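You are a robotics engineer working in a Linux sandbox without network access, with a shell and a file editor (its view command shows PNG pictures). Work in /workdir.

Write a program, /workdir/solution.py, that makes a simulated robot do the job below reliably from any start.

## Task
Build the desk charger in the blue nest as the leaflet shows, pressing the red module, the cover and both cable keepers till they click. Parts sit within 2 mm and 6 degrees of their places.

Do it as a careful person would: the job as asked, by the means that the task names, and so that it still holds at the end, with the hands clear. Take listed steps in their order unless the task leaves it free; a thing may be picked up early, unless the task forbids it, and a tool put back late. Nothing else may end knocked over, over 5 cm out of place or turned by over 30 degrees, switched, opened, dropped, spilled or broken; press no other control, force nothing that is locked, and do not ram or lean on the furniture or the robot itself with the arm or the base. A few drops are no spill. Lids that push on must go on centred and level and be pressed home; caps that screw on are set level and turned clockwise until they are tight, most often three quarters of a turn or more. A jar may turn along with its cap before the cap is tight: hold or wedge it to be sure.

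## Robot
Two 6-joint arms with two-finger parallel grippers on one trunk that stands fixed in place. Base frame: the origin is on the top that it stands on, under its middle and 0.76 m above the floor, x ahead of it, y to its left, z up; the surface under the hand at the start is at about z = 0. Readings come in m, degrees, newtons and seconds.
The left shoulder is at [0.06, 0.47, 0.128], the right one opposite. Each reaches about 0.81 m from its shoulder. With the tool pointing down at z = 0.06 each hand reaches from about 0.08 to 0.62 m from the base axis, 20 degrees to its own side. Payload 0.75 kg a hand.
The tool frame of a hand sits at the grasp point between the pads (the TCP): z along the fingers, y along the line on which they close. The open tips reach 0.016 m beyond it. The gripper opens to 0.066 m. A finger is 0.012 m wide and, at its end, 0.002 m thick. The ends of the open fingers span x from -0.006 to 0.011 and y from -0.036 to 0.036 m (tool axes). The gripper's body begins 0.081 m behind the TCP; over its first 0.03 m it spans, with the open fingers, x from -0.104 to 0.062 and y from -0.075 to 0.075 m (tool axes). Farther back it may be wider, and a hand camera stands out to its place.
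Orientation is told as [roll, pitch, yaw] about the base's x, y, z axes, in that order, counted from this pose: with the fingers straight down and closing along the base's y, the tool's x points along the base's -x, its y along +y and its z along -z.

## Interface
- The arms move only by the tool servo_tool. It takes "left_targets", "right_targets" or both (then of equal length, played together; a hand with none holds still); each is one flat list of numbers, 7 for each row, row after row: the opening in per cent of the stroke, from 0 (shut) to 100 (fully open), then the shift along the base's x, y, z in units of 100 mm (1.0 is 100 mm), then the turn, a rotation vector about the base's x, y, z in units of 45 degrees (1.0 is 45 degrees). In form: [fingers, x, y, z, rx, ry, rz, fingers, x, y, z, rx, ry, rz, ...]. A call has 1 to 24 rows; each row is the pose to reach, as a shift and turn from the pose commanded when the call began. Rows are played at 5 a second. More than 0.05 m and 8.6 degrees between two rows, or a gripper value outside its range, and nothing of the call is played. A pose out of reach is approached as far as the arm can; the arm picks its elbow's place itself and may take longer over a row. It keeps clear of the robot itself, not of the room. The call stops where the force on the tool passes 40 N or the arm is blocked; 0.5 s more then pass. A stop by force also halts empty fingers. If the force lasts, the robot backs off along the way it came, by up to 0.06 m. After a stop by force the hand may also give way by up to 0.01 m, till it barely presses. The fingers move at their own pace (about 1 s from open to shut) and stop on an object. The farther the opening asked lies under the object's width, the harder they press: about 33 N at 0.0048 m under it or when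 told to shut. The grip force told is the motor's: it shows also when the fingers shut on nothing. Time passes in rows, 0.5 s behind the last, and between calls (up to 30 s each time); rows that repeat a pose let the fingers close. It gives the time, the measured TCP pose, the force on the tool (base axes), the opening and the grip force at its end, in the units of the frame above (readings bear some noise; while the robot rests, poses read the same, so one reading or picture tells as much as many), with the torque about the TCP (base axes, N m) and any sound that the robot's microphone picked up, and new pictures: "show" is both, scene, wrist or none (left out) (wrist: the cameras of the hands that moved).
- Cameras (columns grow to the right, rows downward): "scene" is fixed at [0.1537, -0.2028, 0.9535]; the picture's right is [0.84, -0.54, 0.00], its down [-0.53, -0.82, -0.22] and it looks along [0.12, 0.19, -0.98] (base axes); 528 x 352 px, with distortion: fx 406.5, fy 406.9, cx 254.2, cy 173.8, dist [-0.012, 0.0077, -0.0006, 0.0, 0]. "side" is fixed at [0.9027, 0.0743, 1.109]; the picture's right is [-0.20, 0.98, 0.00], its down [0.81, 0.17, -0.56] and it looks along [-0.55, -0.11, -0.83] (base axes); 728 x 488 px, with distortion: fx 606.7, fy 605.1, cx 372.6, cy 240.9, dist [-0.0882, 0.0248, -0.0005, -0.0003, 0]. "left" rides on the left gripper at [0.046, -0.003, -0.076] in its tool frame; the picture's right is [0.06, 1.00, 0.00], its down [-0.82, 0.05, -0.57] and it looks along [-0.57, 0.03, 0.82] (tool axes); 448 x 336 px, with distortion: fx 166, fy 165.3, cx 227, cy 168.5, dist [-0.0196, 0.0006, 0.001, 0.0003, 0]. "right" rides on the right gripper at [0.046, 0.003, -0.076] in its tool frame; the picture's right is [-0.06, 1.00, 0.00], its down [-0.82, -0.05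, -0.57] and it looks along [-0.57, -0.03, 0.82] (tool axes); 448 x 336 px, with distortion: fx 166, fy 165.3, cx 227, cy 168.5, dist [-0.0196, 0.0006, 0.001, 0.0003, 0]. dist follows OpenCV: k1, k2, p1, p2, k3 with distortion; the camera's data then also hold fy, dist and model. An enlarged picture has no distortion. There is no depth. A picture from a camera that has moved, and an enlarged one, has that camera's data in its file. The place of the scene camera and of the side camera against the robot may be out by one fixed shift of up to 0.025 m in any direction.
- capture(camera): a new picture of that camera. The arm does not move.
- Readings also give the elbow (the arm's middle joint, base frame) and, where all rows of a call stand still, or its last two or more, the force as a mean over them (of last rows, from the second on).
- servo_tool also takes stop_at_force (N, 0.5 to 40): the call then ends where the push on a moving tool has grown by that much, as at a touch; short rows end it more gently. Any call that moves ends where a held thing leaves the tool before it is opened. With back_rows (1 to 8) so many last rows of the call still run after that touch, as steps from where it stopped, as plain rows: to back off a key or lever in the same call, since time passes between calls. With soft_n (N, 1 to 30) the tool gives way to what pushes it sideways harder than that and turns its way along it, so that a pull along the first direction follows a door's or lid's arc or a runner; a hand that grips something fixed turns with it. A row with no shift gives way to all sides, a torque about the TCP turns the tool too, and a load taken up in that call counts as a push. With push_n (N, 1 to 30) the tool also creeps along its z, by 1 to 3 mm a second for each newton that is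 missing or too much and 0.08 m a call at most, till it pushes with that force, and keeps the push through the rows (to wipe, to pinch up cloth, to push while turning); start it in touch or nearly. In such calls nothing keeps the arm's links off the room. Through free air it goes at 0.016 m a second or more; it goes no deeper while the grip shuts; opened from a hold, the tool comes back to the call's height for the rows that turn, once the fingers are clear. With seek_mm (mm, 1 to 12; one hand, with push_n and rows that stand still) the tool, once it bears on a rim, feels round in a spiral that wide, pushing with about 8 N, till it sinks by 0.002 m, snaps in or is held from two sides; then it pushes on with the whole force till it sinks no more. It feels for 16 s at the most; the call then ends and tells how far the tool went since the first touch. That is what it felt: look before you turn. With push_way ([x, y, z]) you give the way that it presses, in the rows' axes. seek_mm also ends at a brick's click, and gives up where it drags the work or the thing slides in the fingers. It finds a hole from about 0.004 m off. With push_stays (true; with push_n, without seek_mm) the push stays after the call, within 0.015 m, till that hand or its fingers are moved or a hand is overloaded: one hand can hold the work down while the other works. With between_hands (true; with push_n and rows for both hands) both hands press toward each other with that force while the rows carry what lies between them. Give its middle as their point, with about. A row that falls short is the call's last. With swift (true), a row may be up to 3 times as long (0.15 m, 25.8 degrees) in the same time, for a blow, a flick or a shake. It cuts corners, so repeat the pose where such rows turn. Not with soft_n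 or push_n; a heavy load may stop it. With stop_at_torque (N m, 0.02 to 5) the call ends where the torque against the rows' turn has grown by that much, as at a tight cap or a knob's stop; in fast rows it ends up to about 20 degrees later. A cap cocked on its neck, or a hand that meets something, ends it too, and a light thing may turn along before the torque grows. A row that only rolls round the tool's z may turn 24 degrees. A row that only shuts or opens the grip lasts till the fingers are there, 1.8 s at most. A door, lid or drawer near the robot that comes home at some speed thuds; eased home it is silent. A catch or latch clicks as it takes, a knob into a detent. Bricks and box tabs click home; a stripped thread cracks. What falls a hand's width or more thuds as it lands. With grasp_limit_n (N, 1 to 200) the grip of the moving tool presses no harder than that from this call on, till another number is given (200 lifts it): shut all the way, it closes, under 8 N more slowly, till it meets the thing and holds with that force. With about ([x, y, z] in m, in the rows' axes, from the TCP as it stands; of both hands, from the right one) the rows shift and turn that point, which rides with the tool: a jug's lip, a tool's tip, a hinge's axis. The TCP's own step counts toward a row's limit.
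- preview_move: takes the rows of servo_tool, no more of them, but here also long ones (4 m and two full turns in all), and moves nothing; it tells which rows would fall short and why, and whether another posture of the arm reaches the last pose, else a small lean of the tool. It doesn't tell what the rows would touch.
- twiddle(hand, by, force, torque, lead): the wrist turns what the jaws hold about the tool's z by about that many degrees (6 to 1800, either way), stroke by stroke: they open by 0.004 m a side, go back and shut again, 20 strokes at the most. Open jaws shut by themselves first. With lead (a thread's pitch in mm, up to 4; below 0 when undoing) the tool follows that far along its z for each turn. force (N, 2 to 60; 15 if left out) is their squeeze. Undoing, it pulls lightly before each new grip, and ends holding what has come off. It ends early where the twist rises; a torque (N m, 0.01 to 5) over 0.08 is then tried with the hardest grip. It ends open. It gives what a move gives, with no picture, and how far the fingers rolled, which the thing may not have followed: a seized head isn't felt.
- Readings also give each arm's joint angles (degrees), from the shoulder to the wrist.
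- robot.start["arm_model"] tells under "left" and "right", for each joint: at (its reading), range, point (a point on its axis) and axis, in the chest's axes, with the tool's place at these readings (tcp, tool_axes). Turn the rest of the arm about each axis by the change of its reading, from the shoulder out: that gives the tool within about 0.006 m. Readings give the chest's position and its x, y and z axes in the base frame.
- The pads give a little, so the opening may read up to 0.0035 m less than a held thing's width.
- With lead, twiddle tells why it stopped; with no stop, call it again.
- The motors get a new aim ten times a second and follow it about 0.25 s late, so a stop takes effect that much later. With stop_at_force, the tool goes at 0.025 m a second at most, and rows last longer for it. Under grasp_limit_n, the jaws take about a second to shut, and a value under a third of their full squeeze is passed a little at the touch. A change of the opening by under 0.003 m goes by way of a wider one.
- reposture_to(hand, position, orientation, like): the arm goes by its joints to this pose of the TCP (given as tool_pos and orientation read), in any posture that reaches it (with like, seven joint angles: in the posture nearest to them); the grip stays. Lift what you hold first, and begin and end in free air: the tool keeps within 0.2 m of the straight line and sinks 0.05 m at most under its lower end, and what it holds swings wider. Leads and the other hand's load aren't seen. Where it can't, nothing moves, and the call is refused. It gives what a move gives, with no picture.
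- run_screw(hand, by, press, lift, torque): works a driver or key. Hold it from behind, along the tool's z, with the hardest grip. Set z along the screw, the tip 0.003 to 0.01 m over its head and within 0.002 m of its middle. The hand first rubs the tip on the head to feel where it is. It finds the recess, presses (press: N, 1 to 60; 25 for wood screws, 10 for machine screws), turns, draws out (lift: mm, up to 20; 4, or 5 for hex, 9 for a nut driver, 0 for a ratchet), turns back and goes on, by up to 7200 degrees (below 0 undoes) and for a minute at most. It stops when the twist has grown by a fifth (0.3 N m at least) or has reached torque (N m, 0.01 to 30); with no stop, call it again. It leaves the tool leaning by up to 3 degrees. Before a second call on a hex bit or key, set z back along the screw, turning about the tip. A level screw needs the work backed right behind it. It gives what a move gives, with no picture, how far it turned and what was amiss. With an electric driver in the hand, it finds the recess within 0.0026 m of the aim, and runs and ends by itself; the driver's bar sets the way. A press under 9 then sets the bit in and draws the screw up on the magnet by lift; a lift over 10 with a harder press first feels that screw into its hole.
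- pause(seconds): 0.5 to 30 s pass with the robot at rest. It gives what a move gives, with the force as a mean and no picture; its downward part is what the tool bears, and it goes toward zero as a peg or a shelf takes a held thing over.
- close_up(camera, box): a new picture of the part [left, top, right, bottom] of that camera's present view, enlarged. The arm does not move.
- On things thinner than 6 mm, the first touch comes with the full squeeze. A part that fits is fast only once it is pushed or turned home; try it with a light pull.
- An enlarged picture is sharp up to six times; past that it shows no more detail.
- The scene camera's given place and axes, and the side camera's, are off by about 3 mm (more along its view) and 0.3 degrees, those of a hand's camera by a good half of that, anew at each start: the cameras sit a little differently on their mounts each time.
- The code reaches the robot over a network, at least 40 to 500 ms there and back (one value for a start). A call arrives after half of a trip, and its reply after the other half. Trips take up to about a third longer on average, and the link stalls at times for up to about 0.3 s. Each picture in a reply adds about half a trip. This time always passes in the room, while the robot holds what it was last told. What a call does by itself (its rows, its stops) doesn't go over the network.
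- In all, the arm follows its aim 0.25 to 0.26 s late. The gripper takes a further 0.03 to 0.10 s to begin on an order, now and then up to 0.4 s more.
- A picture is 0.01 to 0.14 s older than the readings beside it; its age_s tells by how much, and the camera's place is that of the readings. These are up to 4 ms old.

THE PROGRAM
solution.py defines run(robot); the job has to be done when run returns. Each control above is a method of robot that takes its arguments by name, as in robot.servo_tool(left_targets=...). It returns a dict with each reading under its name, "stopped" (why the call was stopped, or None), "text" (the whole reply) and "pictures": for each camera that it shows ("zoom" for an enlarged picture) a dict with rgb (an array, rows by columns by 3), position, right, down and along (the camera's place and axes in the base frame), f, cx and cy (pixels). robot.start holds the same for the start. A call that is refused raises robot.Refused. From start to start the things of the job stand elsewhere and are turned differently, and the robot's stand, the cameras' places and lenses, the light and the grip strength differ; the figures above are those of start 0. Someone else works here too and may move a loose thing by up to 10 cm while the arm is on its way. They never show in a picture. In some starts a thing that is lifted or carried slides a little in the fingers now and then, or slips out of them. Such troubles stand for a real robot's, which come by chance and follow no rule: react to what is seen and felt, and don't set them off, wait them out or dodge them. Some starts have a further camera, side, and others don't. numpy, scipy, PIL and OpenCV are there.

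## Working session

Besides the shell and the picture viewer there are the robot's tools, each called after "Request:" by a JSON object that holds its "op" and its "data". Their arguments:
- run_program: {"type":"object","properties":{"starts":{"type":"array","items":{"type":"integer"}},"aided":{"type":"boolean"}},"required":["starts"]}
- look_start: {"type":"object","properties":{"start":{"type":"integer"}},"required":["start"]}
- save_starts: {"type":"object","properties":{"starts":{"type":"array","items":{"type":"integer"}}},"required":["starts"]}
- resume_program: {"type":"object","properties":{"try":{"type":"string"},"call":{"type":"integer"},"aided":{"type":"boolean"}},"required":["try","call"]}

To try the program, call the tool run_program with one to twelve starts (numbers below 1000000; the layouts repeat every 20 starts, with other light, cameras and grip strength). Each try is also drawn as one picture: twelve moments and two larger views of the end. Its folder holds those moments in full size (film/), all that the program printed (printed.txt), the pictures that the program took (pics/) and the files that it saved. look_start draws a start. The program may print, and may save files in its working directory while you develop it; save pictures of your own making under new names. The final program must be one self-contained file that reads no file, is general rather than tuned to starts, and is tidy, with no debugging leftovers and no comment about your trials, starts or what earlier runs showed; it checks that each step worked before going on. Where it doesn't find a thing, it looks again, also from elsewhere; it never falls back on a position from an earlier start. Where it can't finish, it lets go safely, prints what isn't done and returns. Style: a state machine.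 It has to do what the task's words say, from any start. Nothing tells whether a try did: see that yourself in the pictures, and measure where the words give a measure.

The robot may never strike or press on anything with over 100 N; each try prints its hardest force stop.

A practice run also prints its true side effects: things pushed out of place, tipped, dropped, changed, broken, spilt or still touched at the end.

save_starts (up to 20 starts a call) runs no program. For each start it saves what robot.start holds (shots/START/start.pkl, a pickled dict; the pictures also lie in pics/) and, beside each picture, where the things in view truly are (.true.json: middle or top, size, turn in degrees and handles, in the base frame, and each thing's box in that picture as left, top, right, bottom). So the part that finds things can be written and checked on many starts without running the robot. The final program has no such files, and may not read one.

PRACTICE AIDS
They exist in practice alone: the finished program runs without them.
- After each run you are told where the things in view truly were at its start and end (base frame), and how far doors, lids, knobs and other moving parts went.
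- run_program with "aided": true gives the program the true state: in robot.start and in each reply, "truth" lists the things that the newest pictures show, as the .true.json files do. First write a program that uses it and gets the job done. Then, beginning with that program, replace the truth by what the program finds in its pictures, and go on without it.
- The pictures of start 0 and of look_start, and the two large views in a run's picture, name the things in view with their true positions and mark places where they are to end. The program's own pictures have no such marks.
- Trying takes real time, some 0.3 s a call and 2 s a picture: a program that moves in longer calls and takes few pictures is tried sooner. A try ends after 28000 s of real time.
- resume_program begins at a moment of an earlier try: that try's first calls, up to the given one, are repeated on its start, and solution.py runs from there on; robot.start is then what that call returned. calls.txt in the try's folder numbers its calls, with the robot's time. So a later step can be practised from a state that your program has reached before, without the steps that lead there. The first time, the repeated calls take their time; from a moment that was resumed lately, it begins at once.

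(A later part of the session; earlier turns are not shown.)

```bash
cd /workdir; cat src/e_find.py src/f_arm.py src/g_belief.py
```

```text
# ---------------------------------------------------------------- recognising things

# For each colour: its hue and how far that may be off, and its ranges of saturation and value.
SHADES = {
    'black': (0, 180, 0.0, 0.3, 0.0, 0.36), 'grey': (0, 180, 0.0, 0.2, 0.14, 0.68), 'metal': (0, 180, 0.0, 0.24, 0.12, 1.0),
    'steel': (0, 180, 0.0, 0.24, 0.33, 1.0), 'white': (0, 180, 0.0, 0.24, 0.4, 1.0),
    'blue': (219, 12, 0.3, 1.0, 0.15, 1.0), 'navy': (223, 12, 0.28, 1.0, 0.15, 0.85), 'red': (0, 10, 0.35, 1.0, 0.15, 1.0),
    'orange': (24, 8, 0.5, 1.0, 0.2, 1.0), 'gold': (42, 14, 0.25, 1.0, 0.3, 1.0), 'yellow': (53, 10, 0.38, 1.0, 0.2, 1.0),
    'green': (134, 18, 0.2, 1.0, 0.1, 0.9), 'mint': (124, 16, 0.27, 0.6, 0.3, 1.0),
}


def likeness(rgb, colour, lenience=1.0):
    """How well each pixel, in an array of rows, suits the colour: 0 to 1."""
    hue, off, s0, s1, v0, v1 = SHADES[colour]
    h, s, v = np.moveaxis(cv2.cvtColor(rgb / np.float32(255), cv2.COLOR_RGB2HSV), -1, 0)
    miss = np.maximum.reduce([(np.abs((h - hue + 180) % 360 - 180) - off) / 10, (s0 - s) / 0.1,
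                              (s - s1) / 0.1 * np.minimum(v / 0.25 / lenience, 1) ** 2, (v0 - v) / 0.1, (v - v1) / 0.1])
    return np.clip(1 - miss / lenience, 0, 1)


def colour_match(view, model, T):
    """The share of the visible surface that has the right colour, and a bonus for each colour seen."""
    eye = apply(inv(T), view.camera[:3, 3])
    index = model.faces_seen(eye)
    index = index[view.free(apply(T, model.skin[index]))]
    if len(index) < 5:
        return 0.0, 0.0
    rgb = view.sample(view.rgb, view.project(apply(T, model.skin[index]))[0][None])
    weight = (model.skin_normal[index] * unit(eye - model.skin[index])).sum(1)
    total, bonus = 0.0, 0.0
    for k, colour in enumerate(model.colours):
        mine = model.skin_colour[index] == k
        if mine.any():
            match = likeness(rgb[:, mine], colour)[0] @ weight[mine]
            total += match
            bonus += (match / weight[mine].sum() - 0.5) * min(1.0, weight[mine].sum() / 4)
    return total / weight.sum(), bonus


class Sighting:
    """A pose of a thing, and how well one picture bears it out."""

    def __init__(self, view, model, T):
        self.T, self.support, self.colour, self.score = T, 0.0, 0.0, -9.0
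        contour = Contour(view, model, T, 700)
        self.share = contour.share
        if len(contour.index) > 5:
            contour.lay(T)
            contour.search(4)
            self.support = contour.support() @ contour.weight / contour.weight.sum()
            self.colour, bonus = colour_match(view, model, T)
            self.score = (self.support - 0.3) * np.sqrt(contour.length / (5 * model.size)) + 0.5 * (self.colour - 1) + 0.1 * bonus


def lying_ways(kind, step, rests=None):
    """The distinct rotations in which the thing may rest on a level surface."""
    ways = []
    for up in kind.rests if rests is None else rests:
        period = 360 / len(kind.twins) if abs(up[2]) > 0.5 else 360
        ways += [rot(Z * yaw) @ aligning(up, Z) for yaw in np.arange(0, period, step)]
    return ways


def twin_near(kind, T, near):
    """Of the poses in which the thing looks the same as in T, the one nearest to another."""
    return min((T @ twin for twin in kind.twins), key=lambda U: angle(U @ inv(near)))


def distinct(kind, poses, most):
    kept = []
    for T in poses:
        middle = apply(T, kind.model.middle)
        if all(np.linalg.norm(middle - apply(U, kind.model.middle)) > 0.25 * kind.model.size
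               or angle(twin_near(kind, T, U) @ inv(U)) > 17 for U in kept):
            kept.append(T)
        if len(kept) == most:
            break
    return kept


def recognise(view, kind, place, floors, reach):
    """The likeliest poses of a thing whose middle is within reach of a place, best first."""
    model = kind.model
    scale = view.f / view.project(np.array([place[0], place[1], max(floors)]))[1]
    matcher = Matcher(view, 80 / (scale * model.size))
    widths = [w for w in (14, 9, 6, 4, 2.5, 1.6) if w < 0.04 * scale * model.size] + [1.0]

    def matched(poses, span, most):
        ranked = sorted((matcher.best(model, T, span * scale) for T in poses), key=lambda found: -found[0])
        return distinct(kind, [T for _, T in ranked], most)

    def fitted(poses):
        hold = np.diag([0.02, 0.02, 0.05, 0.02, 0.02, 0.01])
        return [Sighting(view, model, fit(model, T, [view], widths, (T, hold), 300)[0]) for T in poses]

    flat = matched([kind.resting(R, place, floor) for R in lying_ways(kind, 10) for floor in floors], reach, 8)
    found = fitted(flat)
    if max(s.support for s in found) < 0.72:
        leaning = [kind.resting(rot(rot(Z * way) @ X * lean) @ T[:3, :3], apply(T, model.middle), min(floors))
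                   for T in flat[:4] for way in range(0, 360, 45) for lean in (17, 34)]
        found += fitted(matched(leaning, 0.25 * model.size, 5))
    found.sort(key=lambda s: -s.score)
    kept = distinct(kind, [s.T for s in found], 5)
    return [s for s in found if any(s.T is T for T in kept)]


# ---------------------------------------------------------------- the arms

class Trouble(Exception):
    """Something did not go as planned."""


class Arm:
    """One arm: its kinematics, what is known of its errors, and its moves.

    The joints are the heading, the upper arm's lean, the elbow's bend, and the wrist's roll,
    pitch and roll. Goals are true poses of the tool.
    """

    UPPER, FORE, HAND, STROKE = 305.94, 300.0, 199.7, 66.0
    LOW, HIGH = np.array([-155, -84, 19, -120, 15, -167]), np.array([155, 77, 158, 120, 120, 167])
    # The error of the readings: a fixed part for each joint, two sags, and a part that changes with posture.
    SPREAD = np.array([0.8, 0.8, 0.6, 3.0, 1.2, 3.0, 0.3, 0.3, 0.03, 0.04, 0.05, 0.1, 0.1, 0.12])
    PASSING = slice(8, 14)
    STIFFNESS = np.array([0.75, 4.6, 3.9, 0.4, 1.0, 0.2])  # N m per degree

    def __init__(self, robot, side):
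        self.robot, self.side, self.sign = robot, side, 1 if side == 'right' else -1
        self.shoulder = np.array([60.0, -470.0 * self.sign, 128.1])
        self.error, self.slot, self.calibrated = np.zeros(14), None, False
        self.droop, self.friction = np.zeros(6), np.array([0.27, 0.7, 0.3, 0.1, 0.22, 0.27])
        self.take(robot.start)
        self.command, self.opening, self.noted = self.reading, self.STROKE, self.joints
        picture = robot.start['pictures'][side]
        self.mount = inv(self.reading) @ camera_pose(picture)
        self.camera = Camera(side, picture, self.mount, self)

    def forward(self, q):
        q = np.moveaxis(np.asarray(q, float), -1, 0)
        waist = spin(Z, q[0])
        upper, fore = waist @ spin(Y, q[1]), waist @ spin(Y, q[1] + q[2])
        R = fore @ spin(Z, q[3]) @ spin(Y, q[4]) @ spin(Z, q[5])
        return pose(R, self.shoulder + upper[..., 2] * self.UPPER + fore[..., 2] * self.FORE + R[..., 2] * self.HAND)

    def inverse(self, T):
        x, y, z = np.moveaxis(T[..., :3, 3] - T[..., :3, 2] * self.HAND - self.shoulder, -1, 0)
        bend = np.arccos(np.clip((x * x + y * y + z * z - self.UPPER ** 2 - self.FORE ** 2) / (2 * self.UPPER * self.FORE), -1, 1))
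        lean = np.arctan2(np.hypot(x, y), z) - np.arctan2(self.FORE * np.sin(bend), self.UPPER + self.FORE * np.cos(bend))
        heading, lean, bend = np.degrees([np.arctan2(y, x), lean, bend])
        M = np.swapaxes(spin(Z, heading) @ spin(Y, lean + bend), -1, -2) @ T[..., :3, :3]
        wrist = np.arctan2(M[..., 1, 2], M[..., 0, 2]), np.arccos(np.clip(M[..., 2, 2], -1, 1)), np.arctan2(M[..., 2, 1], -M[..., 2, 0])
        return np.stack([heading, lean, bend, *np.degrees(wrist)], -1)

    @staticmethod
    def loads(q):
        """How hard the arm's weight pulls on the shoulder and on the elbow, about 1 at full stretch."""
        upper, fore = np.sin(np.radians(q[..., 1])), np.sin(np.radians(q[..., 1] + q[..., 2]))
        return 0.65 * upper + 0.45 * fore, fore

    def terms(self, q):
        """The matrix that turns the error's parts into errors of the joints."""
        B = np.zeros(q.shape + (14,))
        B[..., :6] = B[..., self.PASSING] = np.eye(6)
        B[..., 1, 6], B[..., 2, 7] = self.loads(q)
        return B

    def true_pose(self, q):
        return self.forward(q + self.terms(q) @ self.error)

    @property
    def pose(self):
        return self.true_pose(self.joints)

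    def aim(self, T):
        """The joint readings at which the tool truly has this pose."""
        q = self.inverse(T)
        return q - self.terms(q) @ self.error

    def fingers(self):
        return [Thing(FINGERS[s], shift(0, s * self.width / 2, 0), self) for s in SIDES]

    def slope(self):
        """How the tool's pose depends on the error's parts."""
        q = self.joints + self.terms(self.joints) @ self.error
        here = self.forward(q)
        return np.array([gap(T, here) for T in self.forward(q + 0.01 * np.eye(6))]).T * 100 @ self.terms(q)

    def correct(self, step):
        self.error = self.error + step

    def strain(self, T):
        """A cost for coming near the joints' limits; infinite beyond them."""
        q = self.aim(T)
        room = np.minimum(q - self.LOW, self.HIGH - q)
        cost = (np.clip(1 - room / (10, 10, 22, 50, 12, 14), 0, 1) ** 2).sum(-1)
        return np.where((room > 0).all(-1), cost, np.inf)

    def take(self, reply):
        def value(name):
            return np.array(reply[f'{self.side}_{name}'], float)

        self.note(pose(Rotation.from_euler('xyz', value('orientation'), degrees=True).as_matrix() @ DOWN, value('tool_pos') * 1000))
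        self.width, self.force, self.text = float(value('grip_width')) * 1000, value('ft_force'), reply['text']
        self.heard = reply.get('heard')

    def note(self, reading):
        self.reading, self.joints = reading, self.inverse(reading)

    def offset(self, q):
        """By how much the command has to exceed the joint readings for the arm to stay there."""
        shoulder, elbow = self.loads(q)
        return self.droop + np.multiply.outer(shoulder, (0, -1.3, 0, 0, 0, 0)) + np.multiply.outer(elbow, (0, 0, -0.6, 0, 0, 0))

    def play(self, commands, **options):
        """Runs through commanded poses. Returns why it was stopped, or None."""
        for first in range(0, len(commands), 20):
            chunk = commands[first:first + 20]
            rows = [np.r_[100 * self.opening / self.STROKE, gap(T, self.command) / (100, 100, 100, 45, 45, 45)] for T in chunk]
            reply = self.robot.servo_tool(**{f'{self.side}_targets': np.ravel(rows).tolist()}, **options)
            self.take(reply)
            self.command = chunk[-1]
            if reply['stopped']:
                self.command = self.reading
                return reply['stopped']
        return None

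    def follow(self, way, free=True, **options):
        """Moves through joint readings, leading each joint by its friction, and learns from where it ends."""
        way = np.array(way)
        sense = np.clip(np.diff(way, axis=0, prepend=[self.joints]) / 0.02, -1, 1)
        leading = way + sense * self.friction
        aims = np.vstack([leading, leading[-1], way[-1]]) + self.offset(np.vstack([way, way[-1], way[-1]]))
        commands, last = [], self.inverse(self.command)
        for q in aims:
            for count in itertools.count(1):
                poses = self.forward(np.linspace(last, q, count + 1))
                if all(np.linalg.norm(A[:3, 3] - B[:3, 3]) < 42 and angle(A @ inv(B)) < 8 for A, B in zip(poses, poses[1:])):
                    break
            commands += list(poses[1:])
            last = q
        stopped = self.play(commands, **options)
        if free and stopped:
            raise Trouble(f'the {self.side} hand met something on its way')
        if free:
            miss = np.clip(way[-1] - self.joints, -0.5, 0.5)
            self.droop += 0.25 * miss
            self.friction = np.clip(self.friction + 0.08 * miss * sense[-1], 0.03, 1.2)
        return stopped

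    def glide(self, goal, stride=8.0, free=True, **options):
        """Moves the tool along a straight line, stride mm in each row."""
        start = self.pose
        step = gap(goal, start)
        count = int(max(np.linalg.norm(step[:3]) / stride, np.linalg.norm(step[3:]) / 5)) + 1
        return self.follow(self.aim(np.array([nudged(start, step * k / count) for k in range(1, count + 1)])), free, **options)

    def settle(self, goal, tolerance, tries=4):
        """Nudges the tool till it is within the tolerances along the base's axes."""
        for _ in range(tries):
            if (np.abs(gap(goal, self.pose)[:3]) < tolerance).all():
                return
            self.glide(goal)

    def bear_down(self, point, force):
        """Pushes straight down at a point of the tool frame; the arm has to be in touch there, or nearly."""
        heights = (self.forward(self.joints + np.vstack([np.zeros(6), np.eye(6)])) @ np.r_[point, 1])[:, 2]
        levers = np.degrees(heights[0] - heights[1:]) / 1000
        lead = force * levers / self.STIFFNESS + self.friction * np.clip(levers / 0.05, -1, 1)
        aims = np.linspace(self.inverse(self.command), self.joints + self.offset(self.joints) + lead, 5)[1:]
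        return self.play(list(self.forward(aims)) + [self.forward(aims[-1])])

    def seek(self, way, force, width):
        """Pushes the tool along the way, feeling round for a hole."""
        stopped = self.play([self.command] * 3, push_n=force, seek_mm=width, push_way=way.tolist())
        self.command = self.reading
        return stopped

    def grip(self, opening, **options):
        self.opening = float(np.clip(opening, 0, self.STROKE))
        self.play([self.command] * 3, **options)

    def anchor(self):
        """Makes the commanded pose a known one again; the hand has to be in free air."""
        T = self.forward(self.joints + self.offset(self.joints))
        orientation = Rotation.from_matrix(T[:3, :3] @ DOWN).as_euler('xyz', degrees=True)
        self.take(self.robot.reposture_to(hand=self.side, position=(T[:3, 3] / 1000).tolist(), orientation=orientation.tolist()))
        self.command = T

    def folded(self, heading):
        """The joints with the hand drawn in, this far round from straight ahead towards the other arm."""
        R = rot(Z * heading * self.sign)
        return self.inverse(pose(R @ DOWN, R @ (200, 0, 0) + self.shoulder * (1, 1, 0) + (0, 0, 200)))


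# ---------------------------------------------------------------- what is believed about the room

class Thing:
    """A part, a fixture or a camera. Its local pose is in the base frame, or in its holder's tool frame."""

    def __init__(self, kind, local, holder=None):
        self.kind, self.local, self.holder, self.slot = kind, local, holder, None

    @property
    def pose(self):
        return self.holder.pose @ self.local if self.holder else self.local

    @property
    def middle(self):
        return apply(self.pose, self.kind.model.middle)

    def correct(self, step):
        self.local = nudged(self.local, step)


class Camera(Thing):
    def __init__(self, name, picture, local, holder=None):
        super().__init__(None, local, holder)
        self.name, self.f, self.centre = name, picture['f'], np.array([picture['cx'], picture['cy']])
        self.shape = np.array(picture['rgb'].shape[1::-1])

    def close_up(self, robot, point, field):
        """An enlarged picture of a field that wide, in mm, round a point."""
        local = apply(inv(self.pose), point)
        size = self.shape * np.clip(field / local[2] * self.f / self.shape[1], 1 / 6, 1)
        corner = np.clip(local[:2] / local[2] * self.f + self.centre - size / 2, 0, self.shape - size)
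        return robot.close_up(camera=self.name, box=np.r_[corner, corner + size].tolist())['pictures']['zoom']


WORLD = Thing(None, np.eye(4))


class Belief:
    """A Kalman filter over the arms' errors and the poses of the cameras and things."""

    def __init__(self):
        self.members, self.P = [], np.zeros((0, 0))

    def admit(self, member, spread):
        """Takes in an arm or thing, or forgets what was known of it, with these standard deviations."""
        if member.slot is None:
            member.slot = slice(len(self.P), len(self.P) + len(spread))
            self.members.append(member)
            self.P = np.pad(self.P, (0, len(spread)))
        self.P[member.slot], self.P[:, member.slot] = 0, 0
        self.P[member.slot, member.slot] = np.diag(np.square(spread))

    def slope(self, thing, point):
        """How the thing's motion at a point, in the base's axes, depends on the state."""
        J = np.zeros((6, len(self.P)))
        tool = thing.holder.pose if thing.holder else np.eye(4)
        if thing.slot:
            J[:, thing.slot] = lever(point - (tool @ thing.local)[:3, 3]) @ both(tool)
        if thing.holder:
            J[:, thing.holder.slot] = lever(point - tool[:3, 3]) @ thing.holder.slope()
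        return J

    def doubt(self, thing, other):
        """The covariance of the thing's pose against the other's, in the base's axes."""
        point = thing.pose[:3, 3]
        H = self.slope(thing, point) - self.slope(other, point)
        return H @ self.P @ H.T

    def relate(self, thing, other, T, info):
        """Takes in that the thing has pose T if the other is where it is believed to be."""
        start = other.pose
        relative, moved = inv(start) @ T, np.zeros(len(self.P))
        for _ in range(3):
            now, frame = thing.pose, other.pose
            axes = both(start @ inv(frame))
            H = axes @ (self.slope(thing, now[:3, 3]) - self.slope(other, now[:3, 3]))
            gain = self.P @ H.T @ np.linalg.solve(np.eye(6) + info @ H @ self.P @ H.T, info)
            step = gain @ (axes @ gap(frame @ relative, now) + H @ moved) - moved
            for member in self.members:
                member.correct(step[member.slot])
            moved += step
            if np.abs(step).max() < 0.3:
                break
        self.P -= gain @ H @ self.P
        self.P = (self.P + self.P.T) / 2

    def assume(self, thing, other, T, spread):
        """As relate, with a standard deviation for each of the other's axes."""
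        axes = both(other.pose)
        self.relate(thing, other, T, axes @ np.diag(1 / np.square(spread)) @ axes.T)

    def loosen(self, things, spread):
        """Allows that the things have moved together by about that much."""
        G = np.zeros((len(self.P), 6))
        centre = apply(things[0].local, things[0].kind.model.middle)
        for thing in things:
            G[thing.slot] = lever(thing.local[:3, 3] - centre) * spread
        self.P += G @ G.T

    def age(self, arm):
        """Lets the part of the arm's error that changes with posture fade as the arm moves."""
        kept = np.exp(-np.linalg.norm(arm.joints - arm.noted) / 60)
        rows = np.arange(len(self.P))[arm.slot][arm.PASSING]
        arm.error[arm.PASSING] *= kept
        self.P[rows] *= kept
        self.P[:, rows] *= kept
        self.P[rows, rows] += (1 - kept ** 2) * arm.SPREAD[arm.PASSING] ** 2
        arm.noted = arm.joints

    def hand(self, thing, holder):
        """Passes a thing to an arm, or with None to the room."""
        self.age(holder or thing.holder)
        T = thing.pose
        before = self.slope(thing, T[:3, 3])
        thing.holder, thing.local = holder, inv(holder.pose) @ T if holder else T
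        after = self.slope(thing, T[:3, 3])
        own = after[:, thing.slot].copy()
        after[:, thing.slot] = 0
        A = np.eye(len(self.P))
        A[thing.slot] = np.linalg.solve(own, before - after)
        self.P = A @ self.P @ A.T

    def sight(self, view, camera, thing, slack=np.zeros(6)):
        """Finds a thing in a view near where it is believed to be, or within the slack of that.

        Returns its pose, the share of its edges found and the information in them.
        """
        model, T = thing.kind.model, thing.pose
        scale = view.f / view.project(thing.middle)[1]
        axes = both(thing.holder.pose if thing.holder else np.eye(4))
        doubt = self.doubt(thing, camera) + axes @ np.diag(np.square(slack)) @ axes.T
        ray = unit(thing.middle - view.camera[:3, 3])
        across = np.eye(3) - np.outer(ray, ray)
        blur = scale * np.sqrt(np.trace(across @ doubt[:3, :3] @ across) / 2 + np.trace(doubt[3:, 3:]) * (0.004 * model.size) ** 2)
        prior = T, np.linalg.inv(6 * doubt + np.diag([0.04, 0.04, 0.04, 0.1, 0.1, 0.1]))
        widest = min(max(1.3 * blur, 2.6), max(0.04 * scale * model.size, 4))
        if blur > widest:
            T = Matcher(view, 110 / (scale * model.size)).best(model, T, 3 * blur)[1]
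        return fit(model, T, [view], [w for w in (14, 9, 6, 4, 2.5, 1.6, 1.0) if w < widest], prior)

    def surprise(self, thing, other, T, info):
        """How far a measured pose is from the believed one, in standard deviations."""
        miss = gap(T, thing.pose)
        return float(np.sqrt(abs(miss @ np.linalg.solve(np.eye(6) + info @ self.doubt(thing, other), info @ miss))))


def tempered(info, model, T, eye):
    """The information of a fit, less what is lost because the model is not exact."""
    middle = apply(T, model.middle)
    ray = middle - eye
    floor = np.zeros((6, 6))
    floor[:3, :3] = (0.1 ** 2 + (0.0005 * np.linalg.norm(ray)) ** 2) * np.eye(3) + np.outer(ray, ray) * (0.25 / model.size) ** 2
    floor[3:, 3:] = (np.eye(3) - 0.7 * np.outer(unit(ray), unit(ray))) * (30 / model.size) ** 2
    floor = lever(T[:3, 3] - middle) @ floor @ lever(T[:3, 3] - middle).T
    return np.linalg.solve(np.eye(6) + info @ floor, info)
```

```bash
cd /workdir; cat src/h_plan.py src/j_bench.py
```

```text
# ---------------------------------------------------------------- room to move

TIP = np.array([2.9, 0.0, 16.0])


def rim(x, y, z, spacing):
    """Points round a level rectangle."""
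    xs, ys = (np.linspace(a, b, int(abs(b - a) / spacing) + 2) for a, b in (x, y))
    return [(u, v, z) for u in xs for v in ys if u in x or v in y]


@functools.lru_cache(maxsize=None)
def finger_points(opening):
    """Points on both fingers' ends, in the tool frame."""
    points = []
    for back in (0, 2.5, 5, 8, 12, 17, 23, 30):
        x, y = (-2.2 - 0.367 * back, 7.9 + 0.192 * back), (0.1 * back, 1.7 + 0.442 * back)
        points += rim(x, y, 16 - back, 4 + 0.25 * back)
    points = np.array(points) + (0, opening / 2, 0)
    return np.vstack([points, points * (1, -1, 1)]).astype(np.float32)


@functools.lru_cache(maxsize=None)
def body_points(opening):
    """Points on the fingers' roots, the gripper, its camera and the wrist."""
    half = opening / 2
    points = rim((-18, 16), (-half - 20, half + 20), -24, 14) + rim((-26, 22), (-half - 26, half + 26), -42, 14)
    points += rim((-34, 33), (-half - 28, half + 28), -62, 16) + rim((-22, 27), (-75, 75), -76, 16)
    points += rim((32, 62), (-24, 24), -68, 14) + rim((32, 64), (-24, 24), -92, 14)
    points += rim((-104, -30), (-25, 25), -91, 16) + rim((-116, 40), (-25, 25), -112, 24) + rim((-116, 40), (-35, 35), -148, 24)
    return np.array(points + rim((-40, 40), (-40, 40), -220, 40), np.float32)


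class Room:
    """How high things stand over each square millimetre of the table."""

    CORNER, SHAPE = np.array([-150, -600]), (850, 1200)
    CLUTTER = 45.0

    def __init__(self, tray, things, clutter):
        self.heights = np.zeros(self.SHAPE, np.float32)
        self.fill(apply(tray.pose, tray.kind.model.hull), TRAY_TOP)
        for thing in things:
            self.draw(thing)
        self.clutter = clutter
        self.far, self.side = apply(tray.pose, tray.kind.model.hull)[:, 0].max(), tray.middle[1]
        self.grown = {}

    @classmethod
    def cells(cls, points):
        return np.clip((points[..., :2] - cls.CORNER).astype(np.int32), 0, np.array(cls.SHAPE, np.int32) - 1)

    def fill(self, points, height):
        cv2.fillConvexPoly(self.heights, cv2.convexHull(self.cells(points)[:, ::-1].copy()), height)

    def draw(self, thing):
        points = apply(thing.pose, np.vstack([thing.kind.model.skin, thing.kind.model.point]))
        cells = self.cells(points)
        low, high = cells.min(0), cells.max(0) + 1
        patch = np.zeros(high - low + 8, np.float32)
        np.maximum.at(patch, tuple((cells - low + 4).T), points[:, 2].astype(np.float32))
        gaps = np.ones((1 + 2 * round(thing.kind.spacing * 1.4),) * 2)
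        area = self.heights[low[0]:high[0], low[1]:high[1]]
        np.maximum(area, cv2.morphologyEx(patch, cv2.MORPH_CLOSE, gaps)[4:-4, 4:-4], out=area)

    def height(self, points, margin=0):
        """The greatest height within the margin of each point."""
        if margin not in self.grown:
            self.grown[margin] = cv2.dilate(self.heights, cv2.getStructuringElement(cv2.MORPH_ELLIPSE, (2 * margin + 1,) * 2))
        cells = self.cells(points)
        return self.grown[margin][cells[..., 0], cells[..., 1]]

    def fence(self, points):
        """How far points are from the pole, from the leaflet behind the tray and from the feeder to its right."""
        x, y, z = np.moveaxis(points, -1, 0)
        return np.minimum.reduce([np.hypot(x, y) - 58, self.far + 54 + 0.48 * z - x, np.maximum(y - self.side + 415, 340 - x)])

    def clearance(self, world, margin):
        """For each row of points, how far its lowest is over what stands there."""
        return np.minimum(world[..., 2] - self.height(world, margin), self.fence(world) + 5).min(-1)

    def crowding(self, world):
        """For each row of points, how far they reach into the space that unknown things may take."""
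        cells = self.cells(world)
        return (self.clutter[cells[..., 0], cells[..., 1]] * np.clip(1 - world[..., 2] / self.CLUTTER, 0, 1)).sum(-1)

    def cost(self, tools, openings):
        """The cost of having the gripper at each of these poses, with each of the openings in turn."""
        body = placed(tools, body_points(max(openings)))
        gap_to_body = self.clearance(body, 5)
        cost = np.where(gap_to_body > 4, np.clip(1 - gap_to_body / 15, 0, 1) + self.crowding(body), np.inf)
        for opening in openings:
            fit_so_far = np.flatnonzero(np.isfinite(cost))
            fingers = placed(tools[fit_so_far], finger_points(opening))
            tight, roomy = self.clearance(fingers, 1), self.clearance(fingers, 3)
            extra = 0.3 * np.clip(1 - tight / 3, 0, 1) + 0.4 * (roomy < 0) + 0.1 * self.crowding(fingers)
            cost[fit_so_far] += np.where(tight > 0.2, extra / len(openings), np.inf)
        return cost


def placed(poses, points):
    """The points as they lie for each pose."""
    poses = poses.astype(np.float32)
    return points @ np.swapaxes(poses[:, :3, :3], 1, 2) + poses[:, None, :3, 3]


def route(arm, goal, room, load=()):
    """Joint readings that lead to the goal's, well over all that is in the way; load holds points on what is carried."""
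    opening = round(max(arm.width, arm.opening))
    points = np.vstack([finger_points(opening)[::3], body_points(opening), np.reshape(load, (-1, 3))]).astype(np.float32)
    between = [arm.folded(70)] if (abs(arm.joints[0]) > 110) != (abs(goal[0]) > 110) else []
    options = []
    for rises in sorted(itertools.product((0, 2, 4, 7, 10, 14, 20), repeat=2), key=sum):
        first, last = (q - (0, rise, 0, 0, 0, 0) for q, rise in zip((arm.joints, goal), rises))
        corners = [first, *between, last]
        fine = np.vstack([np.linspace(a, b, int(np.abs(b - a).max() / 1.5) + 2) for a, b in zip(corners, corners[1:])])
        world = placed(arm.true_pose(fine), points)
        fence = room.fence(world).min(1)
        spare = min((world[..., 2] - room.height(world, 10)).min() - 16, fence.min() - min(fence[0] - 2, fence[-1] - 2, 10))
        options.append((spare, [first] * 3 * bool(rises[0]) + between + [last] * 3 * bool(rises[1]) + [goal]))
        if spare >= 0:
            break
    return max(options, key=lambda option: option[0])[1]


# ---------------------------------------------------------------- choosing grasps

class Grasps:
    """The ways to hold one kind of thing: the tool's poses in its frame, the widths and the costs."""

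    def __init__(self, kind):
        pad = np.array([(x, 0, z) for x in np.linspace(-1.7, 7.4, 10) for z in np.linspace(7.5, 15.5, 9)])
        at_tip = pad[:, 2] > 13
        poses, widths, areas, offsets = [], [], [], []
        for axis, (width, patches) in kind.faces.items():
            closing, others = np.eye(3)[axis], np.delete(np.arange(3), axis)
            for side, swing in itertools.product(SIDES, range(0, 360, 15)):
                approach = rot(closing * swing) @ np.eye(3)[others[1]]
                R = np.c_[np.cross(side * closing, approach), side * closing, approach]
                for anchor, along, across in itertools.product(kind.anchors, np.arange(-6, 6.1, 1.5), (-3, 0, 3)):
                    T = pose(R, anchor + R @ ((across, 0, along) - TIP))
                    u, v = apply(T, pad)[:, others].T
                    on = np.any([(u > u0) & (u < u1) & (v > v0) & (v < v1) for u0, u1, v0, v1 in patches], axis=0)
                    if on[at_tip].sum() >= 5:
                        poses.append(T), widths.append(width), offsets.append(abs(across))
                        areas.append(on.sum() + on[at_tip].sum())
        area = np.array(areas) / max(areas)
        keep = area > 0.3
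        self.poses, self.widths = np.array(poses)[keep], np.array(widths)[keep]
        self.costs = (2.5 * (1 - area) ** 2 + 0.05 * np.array(offsets))[keep]
        self.kind = kind

    def opening(self, width, spare):
        return round(min(width + spare, Arm.STROKE))

    def costs_at(self, arm, T, room, spare, lean_cost):
        """For each grasp, the cost of using it on the thing at T, and the tool's pose for that."""
        costs, tools = np.full(len(self.poses), np.inf), np.zeros_like(self.poses)
        for twin in self.kind.twins:
            options = T @ twin @ self.poses
            lean = np.degrees(np.arccos(np.clip(-options[:, 2, 2], -1, 1)))
            cost = np.where(lean < 62, lean_cost * (lean / 45) ** 2, np.inf)
            upright = np.flatnonzero(np.isfinite(cost))
            cost[upright] += np.maximum(arm.strain(options[upright]), arm.strain(shift(0, 0, 25) @ options[upright]))
            for width in np.unique(self.widths):
                open_to = np.flatnonzero((cost < costs) & (self.widths == width))
                if len(open_to):
                    cost[open_to] += room.cost(options[open_to], (round(width), self.opening(width, spare)))
            better = cost < costs
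            costs[better], tools[better] = cost[better], options[better]
        return costs, tools


@functools.lru_cache(maxsize=None)
def grasps_of(kind):
    return Grasps(kind)


PICK_SPARE, SEAT_SPARE = 9, 5
Plan = collections.namedtuple('Plan', 'cost arm grip width goal final')


def free_spots(room, kind, near):
    """Places on the bare table where a part may be put down on the way."""
    grid = np.stack(np.mgrid[150:330:10, -260:261:10], -1).reshape(-1, 2)
    taken = ((room.heights > 1) | (room.clutter > 0)).astype(np.uint8)
    cells = room.cells(grid)
    space = cv2.distanceTransform(1 - taken, cv2.DIST_L2, 5)[cells[:, 0], cells[:, 1]] - kind.model.size / 2
    spots = []
    for wish in near:
        merit = np.minimum(space, 55) - 0.15 * np.linalg.norm(grid - wish[:2], axis=1) - 200 * (space < 8)
        if all(np.linalg.norm(grid[merit.argmax()] - spot) > 40 for spot in spots):
            spots.append(grid[merit.argmax()])
    return spots


def plan_transfer(arms, kind, start, seats, room, penalties):
    """The cheapest next move of a part towards one of its seats, or None.

    penalties(arm, tools) adds what earlier attempts have taught about taking it from the start.
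    """
    grasps = grasps_of(kind)
    picks, onward = {}, {}
    for arm in arms:
        costs, tools = grasps.costs_at(arm, start, room, PICK_SPARE, 0.5)
        picks[arm] = costs + grasps.costs + penalties(arm, tools), tools
        onward[arm] = [(*grasps.costs_at(arm, seat, room, SEAT_SPARE, 3.5), True) for seat in seats]

    def cheapest():
        options = []
        for arm, (pick, tools) in picks.items():
            for costs, goals, final in onward[arm]:
                k = (pick + costs).argmin()
                options.append(Plan(pick[k] + costs[k], arm, inv(start) @ tools[k], grasps.widths[k],
                                    goals[k] @ inv(tools[k]) @ start, final))
        return min(options, key=lambda plan: plan.cost)

    if cheapest().cost > 2.5:
        wishes = [start[:3, 3], seats[0][:3, 3], np.array([240, 0])]
        stops = [kind.resting(R, spot, 0) for spot in free_spots(room, kind, wishes) for R in lying_ways(kind, 30, kind.stands)]
        tables = {arm: [grasps.costs_at(arm, T, room, PICK_SPARE, 0.5) for T in stops] for arm in arms}
        handling = {arm: np.array([costs for costs, _ in tables[arm]]) for arm in arms}
        rest = {arm: np.min([costs for costs, _, _ in onward[arm]], axis=0) for arm in arms}
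        for _ in range(3):
            from_stop = 1.5 + np.min([(handling[arm] + grasps.costs + rest[arm]).min(1) for arm in arms], axis=0)
            rest = {arm: np.minimum(rest[arm], (handling[arm] + from_stop[:, None]).min(0)) for arm in arms}
        for arm in arms:
            onward[arm] += [(costs + later, goals, False) for (costs, goals), later in zip(tables[arm], from_stop)]
    plan = cheapest()
    return plan if np.isfinite(plan.cost) else None


def vantage(arm, point, distance, room, earlier=(), opening=Arm.STROKE):
    """A tool pose whose camera sees the point from that far, if possible from another side than the earlier rays."""
    heading = np.degrees(np.arctan2(*(point - arm.shoulder)[1::-1]))
    R = np.array([rot(Z * heading) @ rot(Y * -lean) @ rot(Z * roll) @ rot(Y * tip) @ DOWN
                  for lean in (0, 12, 24, 36, 48) for roll in range(-160, 161, 20) for tip in (-12, 0, 12)])
    sight = unit(np.array([-0.3, 0.0, 1.0]))
    tools = pose(R, point - R @ (arm.mount[:3, 3] + distance * sight))
    rays = R @ sight
    slant = np.degrees(np.arccos(-rays[:, 2]))
    cost = arm.strain(tools) + ((slant - (26 if distance < 200 else 10)) / 20) ** 2 + np.abs(arm.aim(tools) - arm.joints)[:, 3:].max(1) / 250
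    for ray in earlier:
        cost += 3 * np.clip(1 - np.degrees(np.arccos(np.clip(rays @ ray, -1, 1))) / 42, 0, 1)
    lines = point - rays[:, None] * np.arange(22.0, 80, 4)[:, None]
    cost += 2 * (room.clearance(lines, 4) < 4)
    hand = placed(tools, np.vstack([finger_points(round(opening))[::3], body_points(round(opening))]))
    cost += np.where(room.clearance(hand, 8) > 12, room.crowding(hand), np.inf)
    return tools[cost.argmin()] if np.isfinite(cost.min()) else None


# ---------------------------------------------------------------- moving and looking

def spread(mm, degrees):
    return np.array([mm] * 3 + [degrees] * 3, float)


def sliding(mm, degrees):
    """The spread of a thing that stays on its level."""
    return np.array([mm, mm, 0.05 * mm, 0.05 * degrees, 0.05 * degrees, degrees])


def raised(T, height):
    return shift(0, 0, height) @ T


ANY = 1e3


class Bench:
    """The robot, and the things on the table as far as they are known."""

    def __init__(self, robot):
        self.robot, self.belief = robot, Belief()
        self.arms = [Arm(robot, side) for side in ('left', 'right')]
        for arm in self.arms:
            self.belief.admit(arm, arm.SPREAD)
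            self.belief.admit(arm.camera, spread(1.6, 0.2))
        self.tray, self.nest = Thing(TRAY, np.eye(4)), Thing(NEST, np.eye(4))
        self.parts, self.fitted = [], []
        self.clutter = np.zeros(Room.SHAPE, np.float32)

    def room(self, without=None):
        return Room(self.tray, [t for t in [self.nest] + self.parts if t is not without and not t.holder], self.clutter)

    def held(self):
        return next((t for t in self.parts if t.holder is self.arm), None)

    def go(self, goal):
        """Takes the working arm's tool to a pose in free air."""
        self.travel(self.arm, self.arm.aim(goal))

    def travel(self, arm, joints):
        load = [apply(t.local, t.kind.model.point[::7]) for t in self.parts if t.holder is arm]
        arm.follow(route(arm, joints, self.room(), *load))

    def park(self, arm):
        if abs(arm.joints[0]) < 140:
            self.travel(arm, arm.folded(150))

    def use(self, arm):
        """Makes this the working arm; the other one gets out of the way."""
        for other in self.arms:
            if other is not arm:
                self.park(other)
        self.arm = arm
        if not arm.calibrated:
            self.calibrate()

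    def nearest_arm(self, point):
        """The arm to look at a point with; the working one if it is near enough."""
        return min(self.arms, key=lambda arm: np.linalg.norm((point - arm.shoulder)[:2]) - 70 * (arm is self.arm))

    def picture(self, point, field):
        arm = self.arm
        picture = arm.camera.close_up(self.robot, point, field)
        arm.note(camera_pose(picture) @ inv(arm.mount))
        self.belief.age(arm)
        return View(picture, arm.camera.pose)

    def view_of(self, point, distance, field, earlier=()):
        """Goes where the hand's camera sees the point, from another side than in the earlier views, and looks."""
        rays = [unit(point - view.camera[:3, 3]) for view in earlier]
        room = self.room()
        for farther in (0, 30, 70):
            tool = vantage(self.arm, point, distance + farther, room, rays)
            if tool is not None:
                self.arm.opening = Arm.STROKE
                self.go(tool)
                return self.picture(point, field)
        raise Trouble('there is no place to look from')

    def shade(self, view, thing):
        """Tells the view where its camera is, and what may stand before the thing."""
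        view.camera = self.arm.camera.pose
        eye, middle = view.camera[:3, 3], thing.middle
        view.blockers = [] if thing.kind in FINGERS.values() else [(f.kind.model, f.pose) for f in self.arm.fingers()]
        for other in [self.tray, self.nest] + self.parts:
            share = np.clip((other.middle - eye) @ (middle - eye) / ((middle - eye) @ (middle - eye)), 0, 1)
            distance = np.linalg.norm(eye + share * (middle - eye) - other.middle)
            if other is not thing and distance < (other.kind.model.size + thing.kind.model.size) / 2:
                view.blockers.append((other.kind.model, other.pose))

    def carried_by(self, thing):
        """The thing and all that moves with it."""
        chain = [self.nest] + self.fitted
        return chain[chain.index(thing):] if thing in chain[:2] else [thing]

    def track(self, view, thing, slack=None, need=0.45):
        """Corrects the belief by a view of a thing that may have moved by about the slack; tells if it was seen."""
        belief, camera = self.belief, self.arm.camera
        self.shade(view, thing)
        T, support, info = belief.sight(view, camera, thing)
        if slack is not None:
            wider = belief.sight(view, camera, thing, slack)
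            if wider[1] > support + 0.08:
                T, support, info = wider
        if support < need:
            return False
        info = tempered(info, thing.kind.model, T, view.camera[:3, 3])
        if slack is not None and belief.surprise(thing, camera, T, info) > 4:
            belief.loosen(self.carried_by(thing), slack)
        belief.relate(thing, camera, T, info)
        return True

    def adopt(self, view, thing, T):
        """Starts the belief about a thing afresh from its pose in the latest view."""
        thing.local = T
        self.belief.admit(thing, spread(30, 10))
        self.shade(view, thing)
        T, _, info = fit(thing.kind.model, T, [view], (2.5, 1.6, 1.0), (T, np.diag(1 / spread(1, 2) ** 2)))
        info = tempered(info + np.diag(1 / spread(2, 3) ** 2), thing.kind.model, T, view.camera[:3, 3])
        self.belief.relate(thing, self.arm.camera, T, info)

    def ground(self, thing, tolerance=(3.0, 9.0)):
        """Takes in that a thing lies flat on the table, if it seems to."""
        kind, T = thing.kind, thing.pose
        up = max((twin[:3, :3] @ axis for twin in kind.twins for axis in kind.rests), key=lambda axis: T[2, :3] @ axis)
        if kind is GUIDE and abs(up[2]) < 0.5:
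            up = unit(T[2, :3] * (1, 1, 0))
        flat = kind.resting(aligning(T[:3, :3] @ up, Z) @ T[:3, :3], thing.middle, 0)
        miss = gap(flat, T)
        if abs(miss[2]) < tolerance[0] and np.linalg.norm(miss[3:]) < tolerance[1]:
            tilt = 0.03 if kind in (NEST, TRAY) else 2.0 if kind is GUIDE and up[2] > 0.5 else 0.7
            self.belief.assume(thing, WORLD, flat, (ANY, ANY, 0.15, tilt, tilt, ANY))

    def calibrate(self):
        """Learns the working arm's errors from views of the nest, the tray and its own fingers."""
        arm, views = self.arm, []
        self.find_nest()
        for finger in arm.fingers():
            views = views or [self.picture(apply(arm.pose, (0, 0, -4)), 76)]
            self.track(views[0], finger, need=0.35)
        for _ in range(3):
            views.append(self.view_of(self.nest.middle, 175, 175, views[1:]))
            if not self.track(views[-1], self.nest):
                self.find_nest()
        self.track(self.view_of(self.tray.middle, 270, 400), self.tray, need=0.35)
        arm.calibrated = True

    def find_nest(self):
        """Finds the nest with the hand's camera, and with it what is fitted in it."""
        nest, belief, camera = self.nest, self.belief, self.arm.camera
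        view = self.view_of(nest.middle, 250, 330)
        fingers = [(finger.kind.model, finger.pose) for finger in self.arm.fingers()]

        def judged(T):
            load = [(part.kind.model, T @ inv(nest.pose) @ part.pose) for part in self.fitted]
            view.blockers = fingers + load
            T, _, info = fit(NEST.model, T, [view], (4, 2.5, 1.6, 1.0))
            return Sighting(view, NEST.model, T), info

        view.blockers = fingers
        rivals = [judged(twin_near(NEST, s.T, nest.pose)) for s in recognise(view, NEST, nest.middle, [0], 125)[:3]]
        best, info = max(rivals, key=lambda rival: rival[0].score)
        if best.support < 0.45 or best.colour < 0.6:
            raise Trouble('the nest is not where it was')
        info = tempered(info, NEST.model, best.T, view.camera[:3, 3])
        if belief.surprise(nest, camera, best.T, info) > 4:
            moved = best.T @ inv(nest.pose)
            for thing in self.carried_by(nest):
                thing.local = moved @ thing.local
            belief.loosen(self.carried_by(nest), spread(30, 10))
            if self.fitted:
                belief.loosen(self.fitted, sliding(1, 0.7))
        belief.relate(nest, camera, best.T, info)
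        self.ground(nest, (40, 15))

    def floors(self, room, place, reach):
        """The levels on which a thing near the place may lie."""
        around = place[:2] + np.array([(0, 0), (1, 0), (0, 1), (-1, 0), (0, -1)]) * reach
        return sorted({min((0, TRAY_TOP, NEST_FLOOR + 7), key=lambda level: abs(level - h)) for h in room.height(around)})

    def locate(self, part, place, reach):
        """Looks at a place from two sides or more, and tells whether the part lies there."""
        kind, model = part.kind, part.kind.model
        room, views, rivals = self.room(without=part), [], []

        def verdict(T):
            T = fit(model, T, views, (6, 4, 2.5), (T, np.diag(1 / spread(4, 12) ** 2)), 300)[0]
            hold = T, np.diag(1 / spread(0.5, 1.5) ** 2)
            seen = [Sighting(view, model, fit(model, T, [view], (2.5, 1.6, 1.0), hold, 300)[0]) for view in views]
            return np.mean([s.score for s in seen]), np.mean([s.support for s in seen]), np.mean([s.colour for s in seen]), T

        for count in range(1, 5):
            part.local = shift(*(place - part.middle)) @ part.local
            views.append(self.view_of(place, 125 + 0.45 * model.size, 1.1 * model.size + 2 * reach, views))
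            self.shade(views[-1], part)
            fresh = [s.T for s in recognise(views[-1], kind, place, self.floors(room, place, reach), reach)]
            rivals = sorted(map(verdict, distinct(kind, [rival[3] for rival in rivals[:4]] + fresh, 8)), key=lambda r: -r[0])
            kept = distinct(kind, [rival[3] for rival in rivals], 4)
            rivals = [rival for rival in rivals if any(rival[3] is T for T in kept)]
            score, support, colour, T = rivals[0]
            if support < 0.45 or colour < 0.55:
                if count > 1:
                    return False
                continue
            place, reach = apply(T, model.middle), 7
            if count > 1 and (len(rivals) < 2 or score - rivals[1][0] > 0.09 - 0.02 * count):
                break
        self.adopt(views[-1], part, T)
        self.belief.assume(part, WORLD, T, spread(0.8, 50 / model.size))
        self.ground(part)
        return True
```

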